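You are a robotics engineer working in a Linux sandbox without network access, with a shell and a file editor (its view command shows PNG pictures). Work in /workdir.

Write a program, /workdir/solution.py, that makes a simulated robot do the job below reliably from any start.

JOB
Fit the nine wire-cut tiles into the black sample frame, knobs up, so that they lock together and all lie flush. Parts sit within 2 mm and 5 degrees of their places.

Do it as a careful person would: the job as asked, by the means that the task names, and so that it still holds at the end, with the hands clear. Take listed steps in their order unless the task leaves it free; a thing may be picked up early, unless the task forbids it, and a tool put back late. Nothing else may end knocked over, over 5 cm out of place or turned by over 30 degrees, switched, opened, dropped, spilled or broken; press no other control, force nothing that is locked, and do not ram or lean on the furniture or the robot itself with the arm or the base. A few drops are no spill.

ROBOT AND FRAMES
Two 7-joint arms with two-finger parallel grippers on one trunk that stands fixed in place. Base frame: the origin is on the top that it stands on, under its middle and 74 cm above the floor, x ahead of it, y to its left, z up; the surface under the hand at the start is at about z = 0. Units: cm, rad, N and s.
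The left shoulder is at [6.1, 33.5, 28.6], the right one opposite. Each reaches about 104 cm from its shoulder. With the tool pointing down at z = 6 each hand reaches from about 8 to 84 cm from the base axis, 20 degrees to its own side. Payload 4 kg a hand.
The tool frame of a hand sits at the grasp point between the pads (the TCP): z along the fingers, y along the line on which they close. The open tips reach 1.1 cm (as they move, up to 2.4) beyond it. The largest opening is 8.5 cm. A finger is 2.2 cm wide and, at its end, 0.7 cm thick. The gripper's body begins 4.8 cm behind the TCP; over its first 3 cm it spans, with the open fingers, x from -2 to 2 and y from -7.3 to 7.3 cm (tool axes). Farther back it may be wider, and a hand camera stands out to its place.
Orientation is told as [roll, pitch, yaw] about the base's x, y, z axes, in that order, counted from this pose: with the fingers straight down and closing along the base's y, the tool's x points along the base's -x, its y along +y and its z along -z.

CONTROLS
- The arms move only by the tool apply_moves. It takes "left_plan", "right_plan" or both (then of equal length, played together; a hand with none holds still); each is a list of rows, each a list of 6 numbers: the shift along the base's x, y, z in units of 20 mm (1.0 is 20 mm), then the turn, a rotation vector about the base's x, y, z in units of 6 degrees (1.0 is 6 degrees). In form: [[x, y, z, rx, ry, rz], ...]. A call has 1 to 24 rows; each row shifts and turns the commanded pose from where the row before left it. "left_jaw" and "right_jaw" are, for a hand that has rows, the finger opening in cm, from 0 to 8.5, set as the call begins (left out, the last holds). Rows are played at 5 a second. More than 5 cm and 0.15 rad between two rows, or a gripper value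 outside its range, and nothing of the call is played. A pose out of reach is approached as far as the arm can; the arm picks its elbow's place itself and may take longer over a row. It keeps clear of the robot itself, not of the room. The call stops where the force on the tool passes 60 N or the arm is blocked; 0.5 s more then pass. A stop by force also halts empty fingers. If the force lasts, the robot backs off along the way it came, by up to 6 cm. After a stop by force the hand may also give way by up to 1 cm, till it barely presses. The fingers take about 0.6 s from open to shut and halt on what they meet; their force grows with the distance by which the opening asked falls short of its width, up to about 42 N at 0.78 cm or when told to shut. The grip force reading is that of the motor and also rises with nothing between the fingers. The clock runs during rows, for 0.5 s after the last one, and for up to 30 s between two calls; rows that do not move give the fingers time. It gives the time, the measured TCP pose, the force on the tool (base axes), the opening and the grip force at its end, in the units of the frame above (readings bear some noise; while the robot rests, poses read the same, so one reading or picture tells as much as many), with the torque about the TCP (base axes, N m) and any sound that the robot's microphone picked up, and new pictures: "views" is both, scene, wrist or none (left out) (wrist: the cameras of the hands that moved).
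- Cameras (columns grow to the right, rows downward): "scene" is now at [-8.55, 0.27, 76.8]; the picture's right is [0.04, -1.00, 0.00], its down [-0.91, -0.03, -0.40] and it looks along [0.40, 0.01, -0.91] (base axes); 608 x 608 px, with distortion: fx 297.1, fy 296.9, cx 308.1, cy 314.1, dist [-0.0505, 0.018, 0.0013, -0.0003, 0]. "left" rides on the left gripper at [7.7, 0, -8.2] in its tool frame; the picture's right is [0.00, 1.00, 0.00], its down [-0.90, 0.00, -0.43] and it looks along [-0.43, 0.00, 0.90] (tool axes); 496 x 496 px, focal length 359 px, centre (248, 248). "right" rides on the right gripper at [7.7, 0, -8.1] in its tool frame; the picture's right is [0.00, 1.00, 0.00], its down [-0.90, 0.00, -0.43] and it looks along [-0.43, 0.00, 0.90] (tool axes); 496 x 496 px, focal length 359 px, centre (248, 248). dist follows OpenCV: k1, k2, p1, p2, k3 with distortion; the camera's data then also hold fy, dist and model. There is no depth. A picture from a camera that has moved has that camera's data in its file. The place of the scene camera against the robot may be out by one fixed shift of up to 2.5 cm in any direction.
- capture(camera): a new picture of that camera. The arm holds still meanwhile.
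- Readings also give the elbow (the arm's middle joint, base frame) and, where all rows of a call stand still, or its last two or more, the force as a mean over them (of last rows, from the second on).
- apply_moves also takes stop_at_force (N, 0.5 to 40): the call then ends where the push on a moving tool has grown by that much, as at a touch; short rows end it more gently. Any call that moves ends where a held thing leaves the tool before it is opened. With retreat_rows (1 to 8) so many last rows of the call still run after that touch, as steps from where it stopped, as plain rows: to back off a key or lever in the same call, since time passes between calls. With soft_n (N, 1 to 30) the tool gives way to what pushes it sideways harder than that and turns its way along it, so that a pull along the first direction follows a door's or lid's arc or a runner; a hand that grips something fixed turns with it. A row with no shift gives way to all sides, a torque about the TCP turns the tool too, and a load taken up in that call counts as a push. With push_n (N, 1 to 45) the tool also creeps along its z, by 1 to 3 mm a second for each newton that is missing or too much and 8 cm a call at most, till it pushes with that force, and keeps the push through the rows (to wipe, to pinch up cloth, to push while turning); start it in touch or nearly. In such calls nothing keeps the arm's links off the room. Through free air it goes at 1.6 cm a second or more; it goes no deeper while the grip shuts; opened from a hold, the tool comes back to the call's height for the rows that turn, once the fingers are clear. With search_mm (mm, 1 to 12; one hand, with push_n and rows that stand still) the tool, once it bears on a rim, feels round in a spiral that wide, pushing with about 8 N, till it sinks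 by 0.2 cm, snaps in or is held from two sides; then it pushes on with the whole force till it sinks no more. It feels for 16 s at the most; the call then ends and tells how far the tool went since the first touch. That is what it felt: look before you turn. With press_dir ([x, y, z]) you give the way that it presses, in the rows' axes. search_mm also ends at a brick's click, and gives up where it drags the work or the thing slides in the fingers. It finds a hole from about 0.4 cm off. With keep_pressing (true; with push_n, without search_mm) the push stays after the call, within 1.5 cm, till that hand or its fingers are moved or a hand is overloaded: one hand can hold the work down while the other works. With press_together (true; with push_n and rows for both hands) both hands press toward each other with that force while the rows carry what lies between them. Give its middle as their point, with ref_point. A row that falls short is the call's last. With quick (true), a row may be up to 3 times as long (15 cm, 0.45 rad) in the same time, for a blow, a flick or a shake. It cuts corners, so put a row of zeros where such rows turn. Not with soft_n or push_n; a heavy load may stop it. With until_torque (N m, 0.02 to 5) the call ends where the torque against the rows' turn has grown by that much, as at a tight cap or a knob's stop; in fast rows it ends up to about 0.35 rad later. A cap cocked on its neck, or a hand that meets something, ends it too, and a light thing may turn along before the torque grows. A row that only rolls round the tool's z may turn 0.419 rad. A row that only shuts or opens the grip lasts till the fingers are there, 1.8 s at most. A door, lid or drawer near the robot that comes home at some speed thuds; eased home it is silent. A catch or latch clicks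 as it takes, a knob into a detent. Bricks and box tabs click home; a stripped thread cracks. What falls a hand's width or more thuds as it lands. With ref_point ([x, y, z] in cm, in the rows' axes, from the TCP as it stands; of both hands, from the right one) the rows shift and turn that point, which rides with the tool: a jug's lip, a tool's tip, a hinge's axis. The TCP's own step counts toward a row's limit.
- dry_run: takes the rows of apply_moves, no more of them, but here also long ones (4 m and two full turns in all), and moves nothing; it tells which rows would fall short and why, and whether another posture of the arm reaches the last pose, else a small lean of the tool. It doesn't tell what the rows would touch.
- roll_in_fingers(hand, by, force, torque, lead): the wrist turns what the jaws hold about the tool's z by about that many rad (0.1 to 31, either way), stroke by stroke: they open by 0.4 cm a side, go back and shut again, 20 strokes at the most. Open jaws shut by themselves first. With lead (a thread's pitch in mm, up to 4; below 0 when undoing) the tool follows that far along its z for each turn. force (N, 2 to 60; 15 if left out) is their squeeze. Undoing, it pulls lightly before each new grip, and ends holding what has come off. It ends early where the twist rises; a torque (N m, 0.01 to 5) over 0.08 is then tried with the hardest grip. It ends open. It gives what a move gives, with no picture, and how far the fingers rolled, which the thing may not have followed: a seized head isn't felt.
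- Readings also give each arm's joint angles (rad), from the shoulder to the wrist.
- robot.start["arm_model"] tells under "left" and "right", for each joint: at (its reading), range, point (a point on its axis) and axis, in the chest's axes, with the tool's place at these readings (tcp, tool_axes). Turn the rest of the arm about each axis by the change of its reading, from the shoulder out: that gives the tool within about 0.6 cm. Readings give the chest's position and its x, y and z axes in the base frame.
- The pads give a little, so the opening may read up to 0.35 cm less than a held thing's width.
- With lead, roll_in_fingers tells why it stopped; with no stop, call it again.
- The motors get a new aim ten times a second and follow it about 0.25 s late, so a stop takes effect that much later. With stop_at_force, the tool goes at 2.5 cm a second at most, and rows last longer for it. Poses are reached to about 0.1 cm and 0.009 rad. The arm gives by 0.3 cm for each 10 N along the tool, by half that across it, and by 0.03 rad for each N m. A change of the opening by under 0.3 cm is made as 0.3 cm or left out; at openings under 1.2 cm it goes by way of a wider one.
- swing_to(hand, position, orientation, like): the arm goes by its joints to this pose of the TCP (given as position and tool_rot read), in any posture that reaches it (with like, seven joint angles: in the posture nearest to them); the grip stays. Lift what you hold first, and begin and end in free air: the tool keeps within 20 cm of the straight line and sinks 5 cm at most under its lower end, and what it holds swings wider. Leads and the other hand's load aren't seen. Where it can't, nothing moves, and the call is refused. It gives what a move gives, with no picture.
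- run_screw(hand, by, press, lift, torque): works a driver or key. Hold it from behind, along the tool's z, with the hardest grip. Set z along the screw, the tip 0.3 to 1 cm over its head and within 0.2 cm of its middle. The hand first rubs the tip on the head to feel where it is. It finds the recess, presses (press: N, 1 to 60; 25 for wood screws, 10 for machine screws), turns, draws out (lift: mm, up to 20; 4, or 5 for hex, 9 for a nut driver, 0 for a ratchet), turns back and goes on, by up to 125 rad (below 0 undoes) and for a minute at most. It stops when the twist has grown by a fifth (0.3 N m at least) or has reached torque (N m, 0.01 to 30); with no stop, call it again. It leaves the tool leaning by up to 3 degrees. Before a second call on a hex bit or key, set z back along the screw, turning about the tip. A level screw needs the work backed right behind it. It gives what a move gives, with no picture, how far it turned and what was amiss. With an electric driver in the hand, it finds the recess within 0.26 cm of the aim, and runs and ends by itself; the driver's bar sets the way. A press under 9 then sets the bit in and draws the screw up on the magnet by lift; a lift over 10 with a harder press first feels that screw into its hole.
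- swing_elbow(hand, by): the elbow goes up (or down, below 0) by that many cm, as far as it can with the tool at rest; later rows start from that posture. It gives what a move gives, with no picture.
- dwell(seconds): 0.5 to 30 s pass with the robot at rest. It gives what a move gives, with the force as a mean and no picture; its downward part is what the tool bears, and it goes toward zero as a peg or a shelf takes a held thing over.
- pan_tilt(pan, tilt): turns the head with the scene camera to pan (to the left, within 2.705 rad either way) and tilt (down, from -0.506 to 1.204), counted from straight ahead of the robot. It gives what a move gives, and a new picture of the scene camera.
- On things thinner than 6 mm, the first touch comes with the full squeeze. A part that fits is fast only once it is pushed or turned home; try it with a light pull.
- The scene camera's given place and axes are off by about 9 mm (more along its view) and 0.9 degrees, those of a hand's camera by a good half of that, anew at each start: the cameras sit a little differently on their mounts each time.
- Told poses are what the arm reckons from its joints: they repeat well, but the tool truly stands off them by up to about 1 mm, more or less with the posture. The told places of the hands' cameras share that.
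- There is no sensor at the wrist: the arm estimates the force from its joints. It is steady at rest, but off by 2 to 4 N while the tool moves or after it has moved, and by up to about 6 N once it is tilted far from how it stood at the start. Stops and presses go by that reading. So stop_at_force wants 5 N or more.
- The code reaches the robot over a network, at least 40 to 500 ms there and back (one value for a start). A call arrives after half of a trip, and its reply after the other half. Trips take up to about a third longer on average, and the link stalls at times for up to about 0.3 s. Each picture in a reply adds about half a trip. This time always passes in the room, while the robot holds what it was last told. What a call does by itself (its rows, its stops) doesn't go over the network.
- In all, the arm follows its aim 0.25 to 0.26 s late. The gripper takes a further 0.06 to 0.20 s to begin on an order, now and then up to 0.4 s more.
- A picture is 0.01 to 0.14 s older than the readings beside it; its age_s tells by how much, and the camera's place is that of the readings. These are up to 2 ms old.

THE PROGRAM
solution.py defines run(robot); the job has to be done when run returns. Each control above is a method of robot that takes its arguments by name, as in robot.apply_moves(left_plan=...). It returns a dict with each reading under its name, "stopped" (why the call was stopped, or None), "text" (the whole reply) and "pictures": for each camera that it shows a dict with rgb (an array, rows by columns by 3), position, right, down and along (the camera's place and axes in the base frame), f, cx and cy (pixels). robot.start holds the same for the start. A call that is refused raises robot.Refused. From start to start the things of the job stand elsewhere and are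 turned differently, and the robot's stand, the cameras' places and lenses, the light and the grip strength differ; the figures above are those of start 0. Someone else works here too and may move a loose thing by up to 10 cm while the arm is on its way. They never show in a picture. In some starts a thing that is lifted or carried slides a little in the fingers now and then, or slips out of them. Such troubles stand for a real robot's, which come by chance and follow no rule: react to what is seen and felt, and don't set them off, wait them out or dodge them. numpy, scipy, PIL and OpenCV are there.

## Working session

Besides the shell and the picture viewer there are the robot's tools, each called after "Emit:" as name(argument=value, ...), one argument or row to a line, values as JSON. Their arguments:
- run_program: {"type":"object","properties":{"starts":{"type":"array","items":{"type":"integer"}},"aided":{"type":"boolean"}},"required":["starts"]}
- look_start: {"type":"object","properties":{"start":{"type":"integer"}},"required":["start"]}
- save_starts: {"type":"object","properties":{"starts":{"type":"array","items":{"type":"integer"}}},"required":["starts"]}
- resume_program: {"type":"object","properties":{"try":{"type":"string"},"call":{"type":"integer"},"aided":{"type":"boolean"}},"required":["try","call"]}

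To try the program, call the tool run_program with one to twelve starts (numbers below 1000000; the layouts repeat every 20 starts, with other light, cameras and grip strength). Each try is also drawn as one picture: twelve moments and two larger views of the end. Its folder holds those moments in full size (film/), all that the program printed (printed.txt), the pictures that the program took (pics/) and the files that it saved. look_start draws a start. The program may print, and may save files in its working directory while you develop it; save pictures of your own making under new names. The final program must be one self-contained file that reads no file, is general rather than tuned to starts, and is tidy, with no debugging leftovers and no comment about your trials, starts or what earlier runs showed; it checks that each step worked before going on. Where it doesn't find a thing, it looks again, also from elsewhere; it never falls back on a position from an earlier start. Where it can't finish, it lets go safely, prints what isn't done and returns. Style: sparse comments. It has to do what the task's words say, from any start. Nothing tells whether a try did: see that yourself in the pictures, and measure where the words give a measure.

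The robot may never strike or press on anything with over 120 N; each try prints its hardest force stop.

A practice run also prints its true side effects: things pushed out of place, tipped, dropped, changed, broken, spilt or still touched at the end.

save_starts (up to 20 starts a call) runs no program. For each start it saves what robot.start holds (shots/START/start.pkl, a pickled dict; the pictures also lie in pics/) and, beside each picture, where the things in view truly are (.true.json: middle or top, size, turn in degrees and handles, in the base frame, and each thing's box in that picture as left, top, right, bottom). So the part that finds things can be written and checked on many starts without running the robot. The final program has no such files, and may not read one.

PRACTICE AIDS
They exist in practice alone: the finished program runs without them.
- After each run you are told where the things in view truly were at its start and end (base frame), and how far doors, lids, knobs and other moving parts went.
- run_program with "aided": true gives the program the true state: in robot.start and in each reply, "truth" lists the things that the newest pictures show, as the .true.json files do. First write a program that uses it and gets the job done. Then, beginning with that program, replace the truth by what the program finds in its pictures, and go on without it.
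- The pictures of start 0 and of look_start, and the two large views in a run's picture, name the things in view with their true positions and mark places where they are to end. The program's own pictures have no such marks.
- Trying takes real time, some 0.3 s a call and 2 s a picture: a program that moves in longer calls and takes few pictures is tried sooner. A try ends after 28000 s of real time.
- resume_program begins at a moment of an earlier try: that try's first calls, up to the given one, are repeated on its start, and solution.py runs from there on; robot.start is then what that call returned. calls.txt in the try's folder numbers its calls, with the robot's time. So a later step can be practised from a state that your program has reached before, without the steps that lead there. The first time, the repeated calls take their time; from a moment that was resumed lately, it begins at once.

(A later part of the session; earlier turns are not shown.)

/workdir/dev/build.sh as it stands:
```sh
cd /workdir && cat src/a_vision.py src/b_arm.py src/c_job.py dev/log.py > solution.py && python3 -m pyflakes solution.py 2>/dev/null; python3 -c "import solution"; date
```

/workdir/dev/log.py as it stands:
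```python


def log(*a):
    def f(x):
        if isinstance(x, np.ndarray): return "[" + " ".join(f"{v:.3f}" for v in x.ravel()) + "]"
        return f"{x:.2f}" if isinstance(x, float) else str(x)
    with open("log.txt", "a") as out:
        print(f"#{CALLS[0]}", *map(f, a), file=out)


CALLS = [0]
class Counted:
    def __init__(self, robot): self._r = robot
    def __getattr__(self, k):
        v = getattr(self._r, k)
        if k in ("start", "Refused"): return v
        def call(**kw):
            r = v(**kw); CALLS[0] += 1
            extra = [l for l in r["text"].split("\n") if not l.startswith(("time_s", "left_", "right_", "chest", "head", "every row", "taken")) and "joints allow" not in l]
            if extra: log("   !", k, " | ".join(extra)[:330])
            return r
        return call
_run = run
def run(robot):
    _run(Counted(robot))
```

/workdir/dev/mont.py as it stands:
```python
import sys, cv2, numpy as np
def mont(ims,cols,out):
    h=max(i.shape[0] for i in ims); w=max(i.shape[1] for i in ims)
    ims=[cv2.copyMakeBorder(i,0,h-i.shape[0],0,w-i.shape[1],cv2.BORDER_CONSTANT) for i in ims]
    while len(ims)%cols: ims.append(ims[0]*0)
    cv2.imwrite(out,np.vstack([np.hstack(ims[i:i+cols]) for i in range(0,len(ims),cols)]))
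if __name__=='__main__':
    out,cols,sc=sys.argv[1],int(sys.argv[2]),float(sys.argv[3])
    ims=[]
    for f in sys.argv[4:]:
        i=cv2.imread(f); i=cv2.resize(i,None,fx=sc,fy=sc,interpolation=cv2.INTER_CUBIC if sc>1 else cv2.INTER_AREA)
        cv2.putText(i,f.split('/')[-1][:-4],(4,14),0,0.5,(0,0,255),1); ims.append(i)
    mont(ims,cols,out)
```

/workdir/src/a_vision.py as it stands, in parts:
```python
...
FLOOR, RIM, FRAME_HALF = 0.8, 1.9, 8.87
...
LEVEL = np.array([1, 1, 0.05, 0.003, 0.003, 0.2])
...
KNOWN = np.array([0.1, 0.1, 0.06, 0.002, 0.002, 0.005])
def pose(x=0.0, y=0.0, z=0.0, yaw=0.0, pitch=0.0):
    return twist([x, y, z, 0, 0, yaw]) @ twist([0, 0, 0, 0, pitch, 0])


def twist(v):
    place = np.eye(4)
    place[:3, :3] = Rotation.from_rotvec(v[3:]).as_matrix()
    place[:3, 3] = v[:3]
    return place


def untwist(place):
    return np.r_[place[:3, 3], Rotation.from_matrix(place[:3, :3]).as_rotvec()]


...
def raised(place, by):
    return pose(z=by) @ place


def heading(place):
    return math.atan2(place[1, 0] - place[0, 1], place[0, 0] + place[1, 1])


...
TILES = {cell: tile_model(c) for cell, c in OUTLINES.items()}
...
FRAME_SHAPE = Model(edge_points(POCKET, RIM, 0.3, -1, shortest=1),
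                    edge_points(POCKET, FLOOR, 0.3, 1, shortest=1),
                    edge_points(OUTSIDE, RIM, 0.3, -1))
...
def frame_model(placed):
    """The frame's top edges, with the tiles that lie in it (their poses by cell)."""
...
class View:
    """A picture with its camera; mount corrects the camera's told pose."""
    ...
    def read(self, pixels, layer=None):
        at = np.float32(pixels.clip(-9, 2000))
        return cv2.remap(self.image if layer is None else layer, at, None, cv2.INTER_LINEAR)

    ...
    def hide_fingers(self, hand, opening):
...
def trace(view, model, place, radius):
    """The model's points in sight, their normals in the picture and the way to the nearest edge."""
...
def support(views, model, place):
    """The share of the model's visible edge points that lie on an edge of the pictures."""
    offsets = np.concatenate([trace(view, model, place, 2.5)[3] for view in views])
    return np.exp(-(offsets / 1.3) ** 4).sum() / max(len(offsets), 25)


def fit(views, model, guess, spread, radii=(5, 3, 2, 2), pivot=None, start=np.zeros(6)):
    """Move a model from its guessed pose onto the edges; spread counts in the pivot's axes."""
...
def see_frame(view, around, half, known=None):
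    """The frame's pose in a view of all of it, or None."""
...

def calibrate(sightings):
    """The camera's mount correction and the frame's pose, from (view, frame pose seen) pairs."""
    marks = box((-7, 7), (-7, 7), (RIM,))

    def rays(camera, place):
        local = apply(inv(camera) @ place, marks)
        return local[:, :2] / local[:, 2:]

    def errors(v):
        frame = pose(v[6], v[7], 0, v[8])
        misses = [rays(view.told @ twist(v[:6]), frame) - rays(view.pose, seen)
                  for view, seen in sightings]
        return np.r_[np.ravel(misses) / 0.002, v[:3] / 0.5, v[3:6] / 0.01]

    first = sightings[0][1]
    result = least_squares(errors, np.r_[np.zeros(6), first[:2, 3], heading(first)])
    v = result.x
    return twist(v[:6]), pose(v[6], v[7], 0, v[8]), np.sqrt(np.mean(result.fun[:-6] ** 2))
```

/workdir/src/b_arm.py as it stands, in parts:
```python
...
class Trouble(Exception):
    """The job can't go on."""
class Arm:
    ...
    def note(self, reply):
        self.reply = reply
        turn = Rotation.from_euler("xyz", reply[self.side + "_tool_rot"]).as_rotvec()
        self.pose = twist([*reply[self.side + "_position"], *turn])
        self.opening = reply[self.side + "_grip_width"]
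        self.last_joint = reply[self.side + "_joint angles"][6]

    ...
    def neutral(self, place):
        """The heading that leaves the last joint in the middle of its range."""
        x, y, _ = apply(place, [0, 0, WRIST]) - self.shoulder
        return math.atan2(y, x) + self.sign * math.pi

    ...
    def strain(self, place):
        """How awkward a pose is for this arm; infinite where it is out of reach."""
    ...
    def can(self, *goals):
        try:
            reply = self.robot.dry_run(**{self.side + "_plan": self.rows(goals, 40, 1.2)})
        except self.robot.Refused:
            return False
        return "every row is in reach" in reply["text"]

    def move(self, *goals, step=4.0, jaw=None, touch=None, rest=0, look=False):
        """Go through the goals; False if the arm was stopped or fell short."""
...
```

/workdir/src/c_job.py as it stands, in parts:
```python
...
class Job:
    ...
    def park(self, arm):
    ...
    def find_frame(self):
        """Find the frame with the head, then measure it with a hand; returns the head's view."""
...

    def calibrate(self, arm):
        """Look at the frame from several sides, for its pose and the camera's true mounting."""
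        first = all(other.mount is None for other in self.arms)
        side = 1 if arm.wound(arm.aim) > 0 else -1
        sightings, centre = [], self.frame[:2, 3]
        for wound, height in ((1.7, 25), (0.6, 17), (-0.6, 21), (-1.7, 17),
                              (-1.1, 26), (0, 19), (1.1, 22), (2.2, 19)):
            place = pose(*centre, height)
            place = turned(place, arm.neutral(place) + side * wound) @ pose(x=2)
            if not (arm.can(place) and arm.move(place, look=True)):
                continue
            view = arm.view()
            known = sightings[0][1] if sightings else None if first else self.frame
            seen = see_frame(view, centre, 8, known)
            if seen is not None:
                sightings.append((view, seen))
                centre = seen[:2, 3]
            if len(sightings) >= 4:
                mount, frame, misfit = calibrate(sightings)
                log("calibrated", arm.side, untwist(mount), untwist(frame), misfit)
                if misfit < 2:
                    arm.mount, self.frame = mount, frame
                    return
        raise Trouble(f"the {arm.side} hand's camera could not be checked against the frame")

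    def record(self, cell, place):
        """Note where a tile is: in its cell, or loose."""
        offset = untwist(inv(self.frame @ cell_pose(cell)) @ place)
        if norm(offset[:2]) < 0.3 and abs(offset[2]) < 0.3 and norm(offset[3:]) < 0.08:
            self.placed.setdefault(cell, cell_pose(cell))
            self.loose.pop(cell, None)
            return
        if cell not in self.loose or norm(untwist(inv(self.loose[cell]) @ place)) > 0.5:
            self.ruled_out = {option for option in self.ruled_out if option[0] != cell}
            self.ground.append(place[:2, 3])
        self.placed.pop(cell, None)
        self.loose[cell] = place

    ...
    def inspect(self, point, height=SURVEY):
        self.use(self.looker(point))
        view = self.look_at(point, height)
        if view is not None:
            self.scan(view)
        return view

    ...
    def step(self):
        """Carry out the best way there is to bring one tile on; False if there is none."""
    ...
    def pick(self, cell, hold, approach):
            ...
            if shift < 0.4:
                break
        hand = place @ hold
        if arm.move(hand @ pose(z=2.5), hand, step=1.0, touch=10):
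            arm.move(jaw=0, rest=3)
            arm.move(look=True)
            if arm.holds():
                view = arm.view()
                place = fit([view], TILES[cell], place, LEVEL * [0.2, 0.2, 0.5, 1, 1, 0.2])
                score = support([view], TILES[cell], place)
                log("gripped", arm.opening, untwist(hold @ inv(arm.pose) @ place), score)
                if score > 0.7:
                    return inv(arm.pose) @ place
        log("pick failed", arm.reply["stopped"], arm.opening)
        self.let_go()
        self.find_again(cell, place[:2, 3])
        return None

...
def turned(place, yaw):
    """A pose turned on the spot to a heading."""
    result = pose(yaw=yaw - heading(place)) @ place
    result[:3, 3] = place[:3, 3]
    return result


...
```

```bash
cd /workdir && python3 - <<'E'
s=open('src/a_vision.py').read()
i=s.index('def calibrate(sightings)')
s=s[:i]+'''def calibrate(sightings):
    """Mount correction, frame pose and misfit, from pairs of a view and the frame as seen in it."""
    def errors(v):
        top = pose(v[6], v[7], RIM, v[8])
        misses = [untwist(inv(top) @ view.told @ twist(v[:6]) @ inv(view.pose) @ seen @ pose(z=RIM))
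                  / [0.04, 0.04, 0.05, 0.006, 0.006, 0.002] for view, seen in sightings]
        return np.r_[np.ravel(misses), v[:3] / 0.5, v[3:6] / 0.01]

    first = sightings[0][1]
    result = least_squares(errors, np.r_[np.zeros(6), first[:2, 3], heading(first)], loss="soft_l1")
    v = result.x
    return twist(v[:6]), pose(v[6], v[7], 0, v[8]), np.sqrt(np.mean(result.fun[:-6] ** 2))
'''
open('src/a_vision.py','w').write(s)
s=open('src/c_job.py').read()
i=s.index('    def calibrate(self, arm)'); j=s.index('    def record(')
s=s[:i]+'''    def calibrate(self, arm):
        """Look at the frame from several sides, for its pose and the camera's true mounting."""
        known = self.frame if any(other.mount is not None for other in self.arms) else None
        side = 1 if arm.wound(arm.aim) > 0 else -1
        frame, sightings = self.frame, []

        def views(stations, ahead):
            for wound, height in stations:
                place = pose(*frame[:2, 3], height)
                place = turned(place, arm.neutral(place) + side * wound) @ pose(x=ahead)
                if arm.strain(place) < math.inf and arm.can(place) and arm.move(place, look=True):
                    yield arm.view()

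        for view in views(((1.7, 25), (0, 18), (-1.7, 21), (-0.9, 27), (0.9, 22), (2.2, 19)), 2):
            seen = see_frame(view, frame[:2, 3], 8, known)
            if seen is not None:
                sightings.append((view, seen))
                frame = known = seen
            if len(sightings) == 3:
                break
        else:
            raise Trouble(f"the {arm.side} hand's camera did not find the frame")
        arm.mount, frame, _ = calibrate(sightings)
        for view in views(((-1.7, 9), (0, 9), (1.7, 9)), 3):
            seen = fit([view], FRAME_SHAPE, frame, KNOWN * 3, (8, 6, 4))
            seen = fit([view], frame_model({}), seen, KNOWN * 3, (3, 2, 2))
            log("low", untwist(inv(frame) @ seen), support([view], frame_model({}), seen))
            if support([view], frame_model({}), seen) > 0.5:
                sightings.append((view, seen))
        arm.mount, self.frame, misfit = calibrate(sightings)
        log("calibrated", arm.side, untwist(arm.mount), untwist(self.frame), misfit)

'''+s[j:]
s=s.replace("""                place = fit([view], TILES[cell], place, LEVEL * [0.2, 0.2, 0.5, 1, 1, 0.2])
""","""                centred = inv(arm.pose) @ place
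                centred[1, 3] = 0
                place = fit([view], TILES[cell], arm.pose @ centred,
                            LEVEL * [0.2, 0.2, 0.5, 1, 1, 0.1], (7, 5, 3, 2, 2))
""")
open('src/c_job.py','w').write(s)
s=open('dev/log.py').read()
s=s.replace("""            if extra:""","""            if r.get("pictures") or k == "apply_moves":
                import pickle
                q = dict(r, kw=kw, n=CALLS[0], pictures={c: dict(p, rgb=cv2.imencode(".png", p["rgb"])[1]) for c, p in r["pictures"].items()})
                with open("replies.pkl", "ab") as out: pickle.dump(q, out)
            if extra:""").replace('" | ".join(extra)[:330]','" | ".join(extra).split("; the commanded")[0][:300]')
open('dev/log.py','w').write(s)
E
cat > dev/ana.py <<'E'
import sys,pickle,glob; sys.path[:0]=['/workdir','/workdir/dev']
from solution import *
from mont import mont
def replies(run):
    out={}
    with open(glob.glob(f'/workdir/runs/{run:03d}_*/replies.pkl')[0],'rb') as f:
        while True:
            try: r=pickle.load(f)
            except EOFError: return out
            for p in r['pictures'].values(): p['rgb']=cv2.imdecode(p['rgb'],1)
            out[r['n']]=r
def calib(run):
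    import re
    out={}
    for l in open(glob.glob(f'/workdir/runs/{run:03d}_*/log.txt')[0]):
        if ' calibrated' in l:
            a,b=[np.array(x.split(),float) for x in re.findall(r'\[(.*?)\]',l)]; out[l.split()[2]]=(twist(a),twist(b))
    return out
def hand(r,h): return twist([*r[h+'_position'],*Rotation.from_euler('xyz',r[h+'_tool_rot']).as_rotvec()])
def getview(r,cal):
    h=[k for k in r['pictures'] if k!='scene'][0]; v=View(r['pictures'][h],cal[h][0]); v.rgb=r['pictures'][h]['rgb']; v.hand=hand(r,h); v.hide_fingers(v.hand,r[h+'_grip_width']); v.frame=cal[h][1]; return v
def overlay(v,items,k=3,crop=None):
    im=cv2.resize(v.rgb[...,::-1],None,fx=k,fy=k,interpolation=cv2.INTER_CUBIC)
    cs,_=cv2.findContours(cv2.resize(v.free,None,fx=k,fy=k,interpolation=0),cv2.RETR_LIST,cv2.CHAIN_APPROX_SIMPLE); cv2.drawContours(im,cs,-1,(255,255,0),1)
    for m,p in items:
        _,px,n,off=trace(v,m,p,2.5)
        for q,o in zip(px,off): cv2.circle(im,tuple(np.int32(((q+.5)*k-.5)*16)),20,(0,200,0) if abs(o)<1 else (0,0,255),-1,cv2.LINE_AA,4)
    return im if crop is None else im[crop[1]*k:crop[3]*k,crop[0]*k:crop[2]*k]
E
cat > dev/exp1.py <<'E'
def _run(robot):
    job=Job(robot)
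    for arm in job.arms: job.park(arm)
    job.find_frame(); arm=job.arm
    job.inspect(np.array([57.4,-1.]))
    for c in list(job.loose):
        if c!=(1,0): job.loose.pop(c)
    def let_go():
        base=arm.aim=arm.aim
        arm.move(raised(arm.aim,0.3),rest=1); base=arm.aim
        for d in ((1,0),(-1,0),(0,1),(0,-1)):
            w=job.frame[:3,:3]@[*d,0]
            for k in (.04,.08,.12,.16,.2,.3,.4):
                arm.move(pose(*(w*k))@base,look=True); log("push",d,k,np.array(arm.reply[arm.side+"_mean force"]))
            arm.move(base,rest=1)
        arm.move(raised(base,-.3)); Job.let_go(job)
    job.let_go=let_go
    job.step()
E
cat src/a_vision.py src/b_arm.py src/c_job.py dev/log.py dev/exp1.py > solution.py; df -h /workdir | tail -1
```

```text
/dev/vda        252G  1.6G   80G   2% /
```

Emit:
run_program(
  starts=[0],
)

```text
start 0: the program ran to its end; ended at 50 s after 24 calls; force stops 0; side effects: none; picture: runs/007_start0/film.png
truly, at the start (base frame, cm): steel tile middle [51.8, -10.7, 1.4], turned -156.0 degrees; brass tile middle [37.4, 32.7, 1.4], turned 33.0 degrees; steel tile middle [28.7, -19.3, 1.4], turned -179.0 degrees; brass tile middle [46.4, 26.6, 1.4], turned -19.0 degrees; copper tile middle [19.1, -9.2, 1.4], turned -87.0 degrees; brass tile middle [57.0, 15.2, 1.4], turned -95.0 degrees; steel tile middle [49.6, -20.3, 1.4], turned -128.0 degrees; brass tile middle [57.2, -1.6, 1.4], turned -155.0 degrees; steel tile middle [26.1, 24.6, 1.4], turned -125.0 degrees
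truly, at the end (base frame, cm): steel tile middle [51.8, -10.7, 1.4], turned -156.0 degrees; brass tile middle [37.4, 32.7, 1.4], turned 33.0 degrees; steel tile middle [28.7, -19.3, 1.4], turned -179.0 degrees; brass tile middle [46.4, 26.6, 1.4], turned -19.0 degrees; copper tile middle [19.1, -9.2, 1.4], turned -87.0 degrees; brass tile middle [57.0, 15.2, 1.4], turned -95.0 degrees; steel tile middle [49.6, -20.3, 1.4], turned -128.0 degrees; brass tile middle [62.9, -3.1, 1.4], turned -157.0 degrees; steel tile middle [26.1, 24.6, 1.4], turned -125.0 degrees
```

```bash
cd /workdir && ls runs && cat runs/007*/log.txt && wc -l src/*.py dev/*
```

```text
002_start1
003_start0
004_start0
005_start0
006_start0
007_start0
#14 low [-0.048 -0.022 -0.044 0.003 -0.002 -0.000] 0.87
#16 low [0.062 0.017 -0.121 -0.004 0.010 0.001] 0.84
#18 low [0.067 0.013 -0.100 -0.011 0.002 -0.003] 0.92
#18 calibrated left [-0.453 -0.240 -0.335 -0.004 -0.011 -0.002] [34.544 -1.991 0.000 -0.000 -0.000 -1.572] 1.25
#20 tile (-1, -1) [52.311 -10.893] -155.78 1.00 0.06
#20 tile (1, 0) [57.395 -1.133] -155.39 1.00 0.14
#21 plan (1, 0) left 2 0 -2.12 -0.62
#22 peek (1, 0) (-1, 1) [-0.010 -0.235 0.032 -0.000 0.000 -1.542] 0.30 0.07
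#24 tile (0, 1) [57.368 14.761] -95.24 1.00 0.06
#24 tile (1, 0) [63.110 -2.598] -156.88 1.00 0.15
  366 src/a_vision.py
  115 src/b_arm.py
  421 src/c_job.py
   28 dev/ana.py
   30 dev/base.py
    1 dev/build.sh
   18 dev/exp1.py
   29 dev/log.py
  130 dev/measure.py
   13 dev/mont.py
   21 dev/p1.py
   27 dev/p2.py
   40 dev/p3.py
   22 dev/rect.py
   18 dev/sheet.py
   10 dev/t1.py
   20 dev/t2.py
   10 dev/x.pkl
 1319 total
```

```bash
cd /workdir && cat src/a_vision.py
```

```text
"""Fit nine interlocking tiles into the sample frame, guided by the hand cameras.

Poses are 4x4 matrices in cm. A hand's pose has z up along the gripper and its camera toward -x.
"""
import itertools
import math

import cv2
import numpy as np
from numpy.linalg import inv, norm
from scipy.optimize import least_squares
from scipy.spatial.transform import Rotation

PITCH, TILE_PLAY, FRAME_PLAY = 4.41, 0.055, 0.09
THICK, KNOB_TOP, KNOB_WIDTH = 1.1, 2.7, 1.4
FLOOR, RIM, FRAME_HALF = 0.8, 1.9, 8.87
CELLS = list(itertools.product((-1, 0, 1), repeat=2))
SIDES = np.array([[1.0, 0], [0, 1], [-1, 0], [0, -1]])
EAST, NORTH, WEST, SOUTH = range(4)

# The cut: half profiles as (along the side, outward), and each tab's cell, side and offset.
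SQUARE = [(0.45, 0), (0.45, 0.70)]
DOVETAIL = [(0.38, 0), (0.71, 0.70)]
TEE = [(0.32, 0), (0.32, 0.35), (0.68, 0.35), (0.68, 0.75)]
ROUND = [(0.32, 0), (0.32, 0.13), (0.58, 0.38), (0.58, 0.60), (0.29, 0.82)]
TABS = [
    ((-1, -1), SOUTH, ROUND, 0.9), ((-1, -1), EAST, DOVETAIL, -0.5),
    ((0, -1), NORTH, SQUARE, -0.5),
    ((1, -1), WEST, TEE, -0.5), ((1, -1), NORTH, ROUND, 0.5),
    ((-1, 0), SOUTH, TEE, 0),
    ((0, 0), WEST, ROUND, 0), ((0, 0), EAST, DOVETAIL, 0.5),
    ((1, 0), EAST, TEE, -0.9), ((1, 0), NORTH, SQUARE, 0),
    ((-1, 1), SOUTH, DOVETAIL, 0), ((-1, 1), WEST, SQUARE, -0.9),
    ((0, 1), SOUTH, TEE, -0.5), ((0, 1), WEST, SQUARE, 0.5),
    ((1, 1), NORTH, DOVETAIL, -0.9), ((1, 1), WEST, ROUND, -0.5),
]

# How far a fit may move from its guess: x, y, z and the turns about them.
LEVEL = np.array([1, 1, 0.05, 0.003, 0.003, 0.2])
FREE = np.array([1, 1, 1, 0.2, 0.2, 0.2])
KNOWN = np.array([0.1, 0.1, 0.06, 0.002, 0.002, 0.005])


def pose(x=0.0, y=0.0, z=0.0, yaw=0.0, pitch=0.0):
    return twist([x, y, z, 0, 0, yaw]) @ twist([0, 0, 0, 0, pitch, 0])


def twist(v):
    place = np.eye(4)
    place[:3, :3] = Rotation.from_rotvec(v[3:]).as_matrix()
    place[:3, 3] = v[:3]
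    return place


def untwist(place):
    return np.r_[place[:3, 3], Rotation.from_matrix(place[:3, :3]).as_rotvec()]


def apply(place, points):
    return np.asarray(points, float) @ place[:3, :3].T + place[:3, 3]


def raised(place, by):
    return pose(z=by) @ place


def heading(place):
    return math.atan2(place[1, 0] - place[0, 1], place[0, 0] + place[1, 1])


def tilt(place):
    return math.acos(np.clip(place[2, 2], -1, 1))


def wrap(angle):
    return (angle + math.pi) % math.tau - math.pi


def box(xs, ys, zs):
    return np.array(list(itertools.product(xs, ys, zs)), float)


def cell_pose(cell):
    return pose(cell[0] * PITCH, cell[1] * PITCH, FLOOR)


def outline(cell, half, grow, tabs=TABS):
    """Anticlockwise outline of the square about a cell, with the tabs and sockets on it."""
    centre = np.array(cell) * PITCH
    corners = []
    for side, out in enumerate(SIDES):
        along = SIDES[(side + 1) % 4]
        corners.append(half * (out - along))
        for owner, way, profile, offset in tabs:
            root = (owner + SIDES[way] / 2) * PITCH + abs(SIDES[way - 1]) * offset - centre
            if way % 2 == side % 2 and abs(root @ out - half) < 0.01 and abs(root @ along) < half:
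                whole = [(-u, v) for u, v in profile] + profile[::-1]
                corners += [root + u * along + v * SIDES[way] for u, v in whole]
    corners = np.array(corners)
    run = np.roll(corners, -1, 0) - corners
    after = run[:, ::-1] * [1, -1] / norm(run, axis=1)[:, None]
    before = np.roll(after, 1, 0)
    return corners + grow * (after + before) / (1 + (after * before).sum(1))[:, None]


def octagon(half, chamfer):
    return np.array([half * SIDES[s] + k * (half - chamfer) * SIDES[(s + 1) % 4]
                     for s in range(4) for k in (-1, 1)])


def edge_points(corners, z, step, facing=0, bright=0, shortest=0.25):
    """Rows of x, y, z, direction, facing and bright along an outline.

    facing: 1 or -1 for an edge that counts only where its wall faces the camera or is turned away.
    bright: 1 for an edge that is brighter on its inner side.
    """
    rows = []
    for a, b in zip(corners, np.roll(corners, -1, 0)):
        length = norm(b - a)
        if length >= shortest:
            way, count = (b - a) / length, max(1, round((length - 0.16) / step))
            for at in 0.08 + (length - 0.16) * (np.arange(count) + 0.5) / count:
                rows.append([*(a + at * way), z, *way, facing, bright])
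    return np.array(rows)


class Model:
    """Edges of a body, and the tops of the knobs that may hide them."""

    def __init__(self, *edges, knobs=()):
        self.edges = np.vstack(edges)
        self.knobs = knobs


def tile_model(corners, *more):
    return Model(edge_points(corners, THICK, 0.12),
                 edge_points(octagon(KNOB_WIDTH / 2, 0.3), KNOB_TOP - 0.12, 0.15, facing=-1),
                 *more, knobs=[(0, 0, KNOB_TOP)])


OUTLINES = {cell: outline(cell, PITCH / 2, -TILE_PLAY) for cell in CELLS}
BLANK = tile_model(outline((0, 0), PITCH / 2, -TILE_PLAY, tabs=()))
TILES = {cell: tile_model(c) for cell, c in OUTLINES.items()}
HELD = {cell: tile_model(c, edge_points(c, 0, 0.15, facing=1, shortest=0.6))
        for cell, c in OUTLINES.items()}
POCKET = outline((0, 0), 1.5 * PITCH, FRAME_PLAY)[::-1]
OUTSIDE = octagon(FRAME_HALF, 0.8)
FRAME_SHAPE = Model(edge_points(POCKET, RIM, 0.3, -1, shortest=1),
                    edge_points(POCKET, FLOOR, 0.3, 1, shortest=1),
                    edge_points(OUTSIDE, RIM, 0.3, -1))
SOCKETS = Model(*[e[abs(e[:, :2]).max(1) > 1.5 * PITCH + 0.2]
                  for e in [edge_points(POCKET, RIM, 0.1)]])


def frame_model(placed):
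    """The frame's top edges, with the tiles that lie in it (their poses by cell)."""
    parts = [edge_points(c, RIM, 0.25, facing) for c in (POCKET, OUTSIDE) for facing in (-1, 1)]
    for cell, place in placed.items():
        middle = place[:2, 3]
        parts[:2] = [e[abs(e[:, :2] - middle).max(1) > PITCH / 2 + 0.95] for e in parts[:2]]
        parts.append(edge_points(OUTLINES[cell] @ place[:2, :2].T + middle, RIM, 0.25, bright=1))
    return Model(*parts, knobs=[(*p[:2, 3], FLOOR + KNOB_TOP) for p in placed.values()])


class View:
    """A picture with its camera; mount corrects the camera's told pose."""

    def __init__(self, picture, mount=np.eye(4)):
        axes = np.array([picture[k] for k in ("right", "down", "along")], float).T
        self.told = twist([*picture["position"], *Rotation.from_matrix(axes).as_rotvec()])
        self.pose = self.told @ mount
        self.focal = np.array([picture["f"], picture.get("fy", picture["f"])])
        self.centre = np.array([picture["cx"], picture["cy"]]) - 0.5
        self.radial = picture.get("dist", (0, 0))[:2]
        self.image = cv2.GaussianBlur(np.float32(picture["rgb"]), (0, 0), 0.7)
        self.grain = np.median(norm(self.image[2:] - self.image[:-2], axis=2)) / 2
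        self.free = np.zeros(self.image.shape[:2], np.uint8)
        self.free[3:-3, 3:-3] = 1

    def project(self, points):
        local = (points - self.pose[:3, 3]) @ self.pose[:3, :3]
        flat = local[..., :2] / np.maximum(local[..., 2:], 0.1)
        r2 = np.minimum((flat ** 2).sum(-1, keepdims=True), 3)
        return self.centre + self.focal * flat * (1 + self.radial[0] * r2 + self.radial[1] * r2 ** 2)

    def read(self, pixels, layer=None):
        at = np.float32(pixels.clip(-9, 2000))
        return cv2.remap(self.image if layer is None else layer, at, None, cv2.INTER_LINEAR)

    def hide(self, points):
        hull = cv2.convexHull(np.int32(self.project(points)))
        cv2.fillConvexPoly(self.free, hull, 0)
        cv2.polylines(self.free, [hull], True, 0, 5)

    def hide_fingers(self, hand, opening):
        gap = opening / 2
        pad = box((-1.1, 1.1), (gap, gap + 0.75), (-2.4, 1.5))
        knuckle = box((-1.4, 1.4), (gap, gap + 2.4), (1.4, 3))
        back = np.vstack([box((-0.8, 0.8), (gap, gap + 1.4), (-1.2,)), knuckle * [0.6, 1, 1]])
        link = np.vstack([knuckle, box((-2, 2), (0, 7.3), (5,))])
        for part, mirror in itertools.product((pad, back, link), (1, -1)):
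            self.hide(apply(hand, part * [1, mirror, 1]))

    def flatten(self, plane, half, res):
        """The picture as it lies on a plane, where that is in sight, and the grid's coordinates."""
        axis = np.arange(-half, half, 1 / res)
        x, y = np.meshgrid(axis, axis)
        pixels = self.project(apply(plane, np.dstack([x, y, 0 * x])))
        return self.read(pixels), self.read(pixels, self.free), axis


def trace(view, model, place, radius):
    """The model's points in sight, their normals in the picture and the way to the nearest edge."""
    points, way, facing, bright = np.split(model.edges, [3, 5, 6], axis=1)
    eye = apply(inv(place), view.pose[:3, 3])
    ray = (eye - points)[:, :2] / (eye[2] - points[:, 2:])
    slope = ray[:, :1] * way[:, 1:] - ray[:, 1:] * way[:, :1]
    keep = np.where(facing > 0, slope > 0.15, (facing == 0) | (slope < 0.02))[:, 0]
    for x, y, top in model.knobs:
        to_knob, below = [x, y] - points[:, :2], top - points[:, 2]
        rise = ((to_knob * ray).sum(1) / ((ray ** 2).sum(1) + 1e-9)).clip(0, below)
        keep &= (norm(to_knob - ray * rise[:, None], axis=1) > 0.95) | (below < 0.3)
    pixels = view.project(apply(place, points))
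    keep &= view.read(pixels[None], view.free)[0] > 0
    points, way, bright, pixels = points[keep], way[keep], bright[keep], pixels[keep]
    if not keep.any():
        return points, pixels, pixels, np.zeros(0)
    along = view.project(apply(place, points + 0.01 * np.c_[way, 0 * bright])) - pixels
    along /= norm(along, axis=1)[:, None]
    normal = along[:, ::-1] * [-1, 1]
    steps = np.arange(-radius - 1, radius + 1.1, 0.5)
    line = pixels[:, None] + steps[:, None] * normal[:, None]
    profile = sum(view.read(line + k * along[:, None]) for k in (-1, 0, 1)) / 3
    change = profile[:, 2:] - profile[:, :-2]
    strength = norm(change, axis=2) * ((bright == 0) | (change.sum(2) < 0))
    before, middle, after = strength[:, :-2], strength[:, 1:-1], strength[:, 2:]
    peak = (middle >= before) & (middle > after) & (middle > 1.5 + 1.5 * view.grain)
    merit = peak * np.sqrt(middle) * np.exp(-(steps[2:-2] / radius) ** 2)
    best = np.arange(len(points)), merit.argmax(1)
    bend = np.minimum(before[best] - 2 * middle[best] + after[best], -1e-6)
    offset = steps[2:-2][best[1]] + 0.25 * (before[best] - after[best]) / bend
    return points, pixels, normal, np.where(peak[best], offset, np.inf)


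def support(views, model, place):
    """The share of the model's visible edge points that lie on an edge of the pictures."""
    offsets = np.concatenate([trace(view, model, place, 2.5)[3] for view in views])
    return np.exp(-(offsets / 1.3) ** 4).sum() / max(len(offsets), 25)


def fit(views, model, guess, spread, radii=(5, 3, 2, 2), pivot=None, start=np.zeros(6)):
    """Move a model from its guessed pose onto the edges; spread counts in the pivot's axes."""
    pivot = guess if pivot is None else pivot
    local, v = inv(pivot) @ guess, np.array(start, float)
    for radius in radii:
        place = pivot @ twist(v) @ local
        nudged = [pivot @ twist(v + 1e-4 * unit) @ local for unit in np.eye(6)]
        slopes, offsets = [], []
        for view in views:
            points, pixels, normal, offset = trace(view, model, place, radius)
            found = np.isfinite(offset)
            slopes.append(np.array([((view.project(apply(p, points)) - pixels) * normal).sum(1)
                                    for p in nudged]).T[found] / 1e-4)
            offsets.append(offset[found])
        slopes, offsets, step = np.vstack(slopes), np.concatenate(offsets), np.zeros(6)
        for scale in (radius / 2, radius / 3, radius / 4):
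            weight = 1 / (1 + ((offsets - slopes @ step) / scale) ** 2) / (radius / 2) ** 2
            step = np.linalg.solve(slopes.T @ (slopes * weight[:, None]) + np.diag(spread ** -2.0),
                                   slopes.T @ (weight * offsets) - v / spread ** 2)
        v += step
    return pivot @ twist(v) @ local


def spot_frame(view, around, half):
    """Score and rough pose (up to quarter turns) of a light square in a dark border."""
    res = 3
    plane = pose(*around, 1.3)
    image, seen, axis = view.flatten(plane, half + 11, res)
    shade = np.log(image.mean(2) + 10)
    shade[seen == 0] = np.median(shade[seen > 0]) if seen.any() else 0
    x, y = np.meshgrid(*[np.arange(-11 * res, 11 * res + 1) / res] * 2)
    best = (0, plane)
    for yaw in np.radians(np.arange(0, 90, 3)):
        c, s = math.cos(yaw), math.sin(yaw)
        ring = np.maximum(abs(c * x + s * y), abs(c * y - s * x))
        pattern = np.select([ring < 5, ring < 1.5 * PITCH, ring < FRAME_HALF, ring < 10.5],
                            [0.3, 1, -1.2, 0.4], 0)
        scores = cv2.matchTemplate(shade, np.float32(pattern), cv2.TM_CCOEFF_NORMED)
        _, score, _, (col, row) = cv2.minMaxLoc(scores)
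        if score > best[0]:
            best = score, pose(*around) @ pose(axis[col] + 11, axis[row] + 11, 0, yaw)
    return best


def spot_tiles(view, plane, half, res=5):
    """Scores and rough poses of squares with a dark knob that stand on a plane, best first."""
    image, seen, axis = view.flatten(plane @ pose(z=THICK), half, res)
    tops = view.flatten(plane @ pose(z=KNOB_TOP - 0.2), half, res)[0]
    image = cv2.GaussianBlur(image, (0, 0), 0.7)
    slope = (cv2.Sobel(image, -1, 1, 0) + 1j * cv2.Sobel(image, -1, 0, 1)) / 8
    field = (slope ** 2).sum(2)
    field *= cv2.erode(seen, np.ones((5, 5))) / (abs(field) + 25)
    size = math.ceil(3.2 * res)
    yaws, scores = np.radians(np.arange(0, 90, 7.5)), []
    sides = BLANK.edges[BLANK.edges[:, 2] == THICK]
    for yaw in yaws:
        at = (sides[:, 0] + 1j * sides[:, 1]) * np.exp(1j * yaw) * res + size * (1 + 1j)
        kernel = np.zeros((2 * size + 1,) * 2, complex)
        np.add.at(kernel, (np.int32(at.imag.round()), np.int32(at.real.round())),
                  -((sides[:, 3] + 1j * sides[:, 4]) * np.exp(1j * yaw)) ** 2 / len(sides))
        scores.append(sum(cv2.filter2D(np.float32(part(field)), -1, np.float32(part(kernel)))
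                          for part in (np.real, np.imag)))
    reach = np.hypot(*np.meshgrid(*[np.arange(-size, size + 1) / res] * 2))
    knob, plate = [cv2.filter2D(layer.mean(2), -1, np.float32(mask / mask.sum())) + 5
                   for layer, mask in ((tops, reach < 0.5), (image, abs(reach - 1.6) < 0.4))]
    score = np.max(scores, 0) + 0.4 * np.clip(np.log(plate / knob) / 0.5 - 1, -1, 0)
    peaks = np.argwhere((score == cv2.dilate(score, np.ones((3 * res,) * 2))) & (score > 0.25))
    turn = yaws[np.argmax(scores, 0)]
    spots = [(score[r, c], plane @ pose(axis[c], axis[r], 0, turn[r, c])) for r, c in peaks]
    return sorted(spots, key=lambda spot: -spot[0])


def identify(views, guess, spread):
    """Which tile stands at a rough pose: its cell, pose, support and lead over the next reading."""
    square = fit(views, BLANK, guess, spread, (6, 4, 3))
    turned = [square @ pose(yaw=k * math.pi / 2) for k in range(4)]
    readings = sorted(((support(views, TILES[cell], place), cell, k)
                       for cell in CELLS for k, place in enumerate(turned)), reverse=True)
    refined = []
    for _, cell, k in readings[:3]:
        place = fit(views, TILES[cell], turned[k], spread, (3, 2, 2))
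        refined.append((support(views, TILES[cell], place), cell, place))
    (score, cell, place), (second, _, _), _ = sorted(refined, key=lambda r: -r[0])
    return cell, place, score, score - second


def see_frame(view, around, half, known=None):
    """The frame's pose in a view of all of it, or None."""
    score, rough = spot_frame(view, around, half)
    if score < 0.25:
        return None
    place = fit([view], FRAME_SHAPE, rough, FREE * [1, 1, 1, 0.1, 0.1, 1], (10, 8, 6, 4, 3))
    turned = [fit([view], frame_model({}), place @ pose(yaw=k * math.pi / 2), FREE, (3, 2, 2))
              for k in range(4)]
    if known is not None:
        place = min(turned, key=lambda p: abs(wrap(heading(p) - heading(known))))
    else:
        second, first = sorted((support([view], SOCKETS, p), k) for k, p in enumerate(turned))[2:]
        if first[0] - second[0] < 0.15:
            return None
        place = turned[first[1]]
    return place if support([view], frame_model({}), place) > 0.5 else None


def calibrate(sightings):
    """Mount correction, frame pose and misfit, from pairs of a view and the frame as seen in it."""
    def errors(v):
        top = pose(v[6], v[7], RIM, v[8])
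        misses = [untwist(inv(top) @ view.told @ twist(v[:6]) @ inv(view.pose) @ seen @ pose(z=RIM))
                  / [0.04, 0.04, 0.05, 0.006, 0.006, 0.002] for view, seen in sightings]
        return np.r_[np.ravel(misses), v[:3] / 0.5, v[3:6] / 0.01]

    first = sightings[0][1]
    result = least_squares(errors, np.r_[np.zeros(6), first[:2, 3], heading(first)], loss="soft_l1")
    v = result.x
    return twist(v[:6]), pose(v[6], v[7], 0, v[8]), np.sqrt(np.mean(result.fun[:-6] ** 2))
```

```bash
cd /workdir && cat src/b_arm.py && cat dev/build.sh dev/log.py dev/exp1.py dev/ana.py
```

```text
# The robot, in cm and rad.
TIP, WRIST, CAMERA_REACH = 2.36, 31.0, 9.5
NEAREST, FARTHEST = 24.6, 72.5
OPEN = 2.8
STILL = [0.0] * 6


class Trouble(Exception):
    """The job can't go on."""


class Arm:
    def __init__(self, robot, side):
        self.robot, self.side = robot, side
        self.sign = 1 if side == "left" else -1
        self.shoulder = np.array([6.1, 33.5 * self.sign, 28.6])
        self.mount = None
        self.note(robot.start)
        self.aim = self.pose

    def note(self, reply):
        self.reply = reply
        turn = Rotation.from_euler("xyz", reply[self.side + "_tool_rot"]).as_rotvec()
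        self.pose = twist([*reply[self.side + "_position"], *turn])
        self.opening = reply[self.side + "_grip_width"]
        self.last_joint = reply[self.side + "_joint angles"][6]

    def holds(self):
        return abs(self.opening - KNOB_WIDTH) < 0.3

    def stretch(self, place):
        return norm(apply(place, [0, 0, WRIST]) - self.shoulder)

    def neutral(self, place):
        """The heading that leaves the last joint in the middle of its range."""
        x, y, _ = apply(place, [0, 0, WRIST]) - self.shoulder
        return math.atan2(y, x) + self.sign * math.pi

    def wound(self, place):
        return wrap(heading(place) - self.neutral(place))

    def strain(self, place):
        """How awkward a pose is for this arm; infinite where it is out of reach."""
        stretch = self.stretch(place)
        if not NEAREST < stretch < FARTHEST:
            return math.inf
        camera = apply(place, [-CAMERA_REACH, 0, 0])
        return (max(0, 27 - stretch) * 0.3 + max(0, stretch - 60) * 0.1
                + max(0, abs(self.wound(place)) - 1.9) * 2
                + max(0, 14 - norm(camera[:2])) * 0.2)

    def rows(self, goals, step, turn):
        """Rows through the goals; turns go the way round that the last joint allows."""
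        here, rows = self.aim, []
        yaw = self.neutral(here) - self.sign * self.last_joint
        yaw += wrap(heading(here) - yaw)
        for goal in goals:
            by = wrap(heading(goal) - yaw)
            if abs(by) > 0.4 or abs(yaw + by - self.neutral(goal)) > 3.5:
                by = self.neutral(goal) + self.wound(goal) - yaw
            shift = goal[:3, 3] - here[:3, 3]
            lean, new_lean = [untwist(pose(yaw=-heading(p)) @ p)[3:] for p in (here, goal)]
            count = math.ceil(max(norm(shift) / step, (abs(by) + norm(new_lean - lean)) / turn, 1))
            part = np.linspace(0, 1, count + 1)[:, None]
            turns = (Rotation.from_rotvec((yaw + part * by) * [0, 0, 1])
                     * Rotation.from_rotvec(lean + part * (new_lean - lean)))
            rows += [[*(shift / count / 2), *(change / math.radians(6))]
                     for change in (turns[1:] * turns[:-1].inv()).as_rotvec()]
            here, yaw = goal, yaw + by
        return [[float(v) for v in row] for row in rows]

    def can(self, *goals):
        try:
            reply = self.robot.dry_run(**{self.side + "_plan": self.rows(goals, 40, 1.2)})
        except self.robot.Refused:
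            return False
        return "every row is in reach" in reply["text"]

    def move(self, *goals, step=4.0, jaw=None, touch=None, rest=0, look=False):
        """Go through the goals; False if the arm was stopped or fell short."""
        rows = self.rows(goals, step, 0.14) + [STILL] * (2 if look else rest)
        while rows:
            call = {self.side + "_plan": rows[:24], self.side + "_jaw": jaw, "stop_at_force": touch,
                    "views": "wrist" if look and len(rows) <= 24 else None}
            rows = rows[24:]
            self.note(self.robot.apply_moves(**{k: v for k, v in call.items() if v is not None}))
            if self.reply["stopped"] or "out of reach" in self.reply["text"]:
                self.aim = self.pose
                return False
        self.aim = goals[-1] if goals else self.aim
        return True

    def settle(self, goal):
        """Bring the measured pose onto the goal; returns the command's lead over it."""
        self.move(self.aim @ inv(self.pose) @ goal, step=0.5, touch=10, rest=1)
        for _ in range(4):
            miss = untwist(inv(self.pose) @ goal)
            if norm(miss[:2]) < 0.04 and abs(miss[5]) < 0.006:
                break
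            self.move(self.aim @ twist(miss * [0.7, 0.7, 0, 0, 0, 0.7]), rest=1)
        return self.aim @ inv(goal)

    def view(self):
        """The hand camera's picture from where the arm stands."""
        pictures = self.reply["pictures"]
        if self.side not in pictures:
            pictures = self.robot.capture(camera=self.side)["pictures"]
        view = View(pictures[self.side], np.eye(4) if self.mount is None else self.mount)
        view.hide_fingers(self.pose, self.opening)
        return view

    def rise(self, height):
        self.move(raised(self.aim, max(0.0, height - self.aim[2, 3])))
cd /workdir && cat src/a_vision.py src/b_arm.py src/c_job.py dev/log.py > solution.py && python3 -m pyflakes solution.py 2>/dev/null; python3 -c "import solution"; date


def log(*a):
    def f(x):
        if isinstance(x, np.ndarray): return "[" + " ".join(f"{v:.3f}" for v in x.ravel()) + "]"
        return f"{x:.2f}" if isinstance(x, float) else str(x)
    with open("log.txt", "a") as out:
        print(f"#{CALLS[0]}", *map(f, a), file=out)


CALLS = [0]
class Counted:
    def __init__(self, robot): self._r = robot
    def __getattr__(self, k):
        v = getattr(self._r, k)
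        if k in ("start", "Refused"): return v
        def call(**kw):
            r = v(**kw); CALLS[0] += 1
            extra = [l for l in r["text"].split("\n") if not l.startswith(("time_s", "left_", "right_", "chest", "head", "every row", "taken")) and "joints allow" not in l]
            if r.get("pictures") or k == "apply_moves":
                import pickle
                q = dict(r, kw=kw, n=CALLS[0], pictures={c: dict(p, rgb=cv2.imencode(".png", p["rgb"])[1]) for c, p in r["pictures"].items()})
                with open("replies.pkl", "ab") as out: pickle.dump(q, out)
            if extra: log("   !", k, " | ".join(extra).split("; the commanded")[0][:300])
            return r
        return call
_run = run
def run(robot):
    _run(Counted(robot))
def _run(robot):
    job=Job(robot)
    for arm in job.arms: job.park(arm)
    job.find_frame(); arm=job.arm
    job.inspect(np.array([57.4,-1.]))
    for c in list(job.loose):
        if c!=(1,0): job.loose.pop(c)
    def let_go():
        base=arm.aim=arm.aim
        arm.move(raised(arm.aim,0.3),rest=1); base=arm.aim
        for d in ((1,0),(-1,0),(0,1),(0,-1)):
            w=job.frame[:3,:3]@[*d,0]
            for k in (.04,.08,.12,.16,.2,.3,.4):
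                arm.move(pose(*(w*k))@base,look=True); log("push",d,k,np.array(arm.reply[arm.side+"_mean force"]))
            arm.move(base,rest=1)
        arm.move(raised(base,-.3)); Job.let_go(job)
    job.let_go=let_go
    job.step()
import sys,pickle,glob; sys.path[:0]=['/workdir','/workdir/dev']
from solution import *
from mont import mont
def replies(run):
    out={}
    with open(glob.glob(f'/workdir/runs/{run:03d}_*/replies.pkl')[0],'rb') as f:
        while True:
            try: r=pickle.load(f)
            except EOFError: return out
            for p in r['pictures'].values(): p['rgb']=cv2.imdecode(p['rgb'],1)
            out[r['n']]=r
def calib(run):
    import re
    out={}
    for l in open(glob.glob(f'/workdir/runs/{run:03d}_*/log.txt')[0]):
        if ' calibrated' in l:
            a,b=[np.array(x.split(),float) for x in re.findall(r'\[(.*?)\]',l)]; out[l.split()[2]]=(twist(a),twist(b))
    return out
def hand(r,h): return twist([*r[h+'_position'],*Rotation.from_euler('xyz',r[h+'_tool_rot']).as_rotvec()])
def getview(r,cal):
    h=[k for k in r['pictures'] if k!='scene'][0]; v=View(r['pictures'][h],cal[h][0]); v.rgb=r['pictures'][h]['rgb']; v.hand=hand(r,h); v.hide_fingers(v.hand,r[h+'_grip_width']); v.frame=cal[h][1]; return v
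def overlay(v,items,k=3,crop=None):
    im=cv2.resize(v.rgb[...,::-1],None,fx=k,fy=k,interpolation=cv2.INTER_CUBIC)
    cs,_=cv2.findContours(cv2.resize(v.free,None,fx=k,fy=k,interpolation=0),cv2.RETR_LIST,cv2.CHAIN_APPROX_SIMPLE); cv2.drawContours(im,cs,-1,(255,255,0),1)
    for m,p in items:
        _,px,n,off=trace(v,m,p,2.5)
        for q,o in zip(px,off): cv2.circle(im,tuple(np.int32(((q+.5)*k-.5)*16)),20,(0,200,0) if abs(o)<1 else (0,0,255),-1,cv2.LINE_AA,4)
    return im if crop is None else im[crop[1]*k:crop[3]*k,crop[0]*k:crop[2]*k]
```

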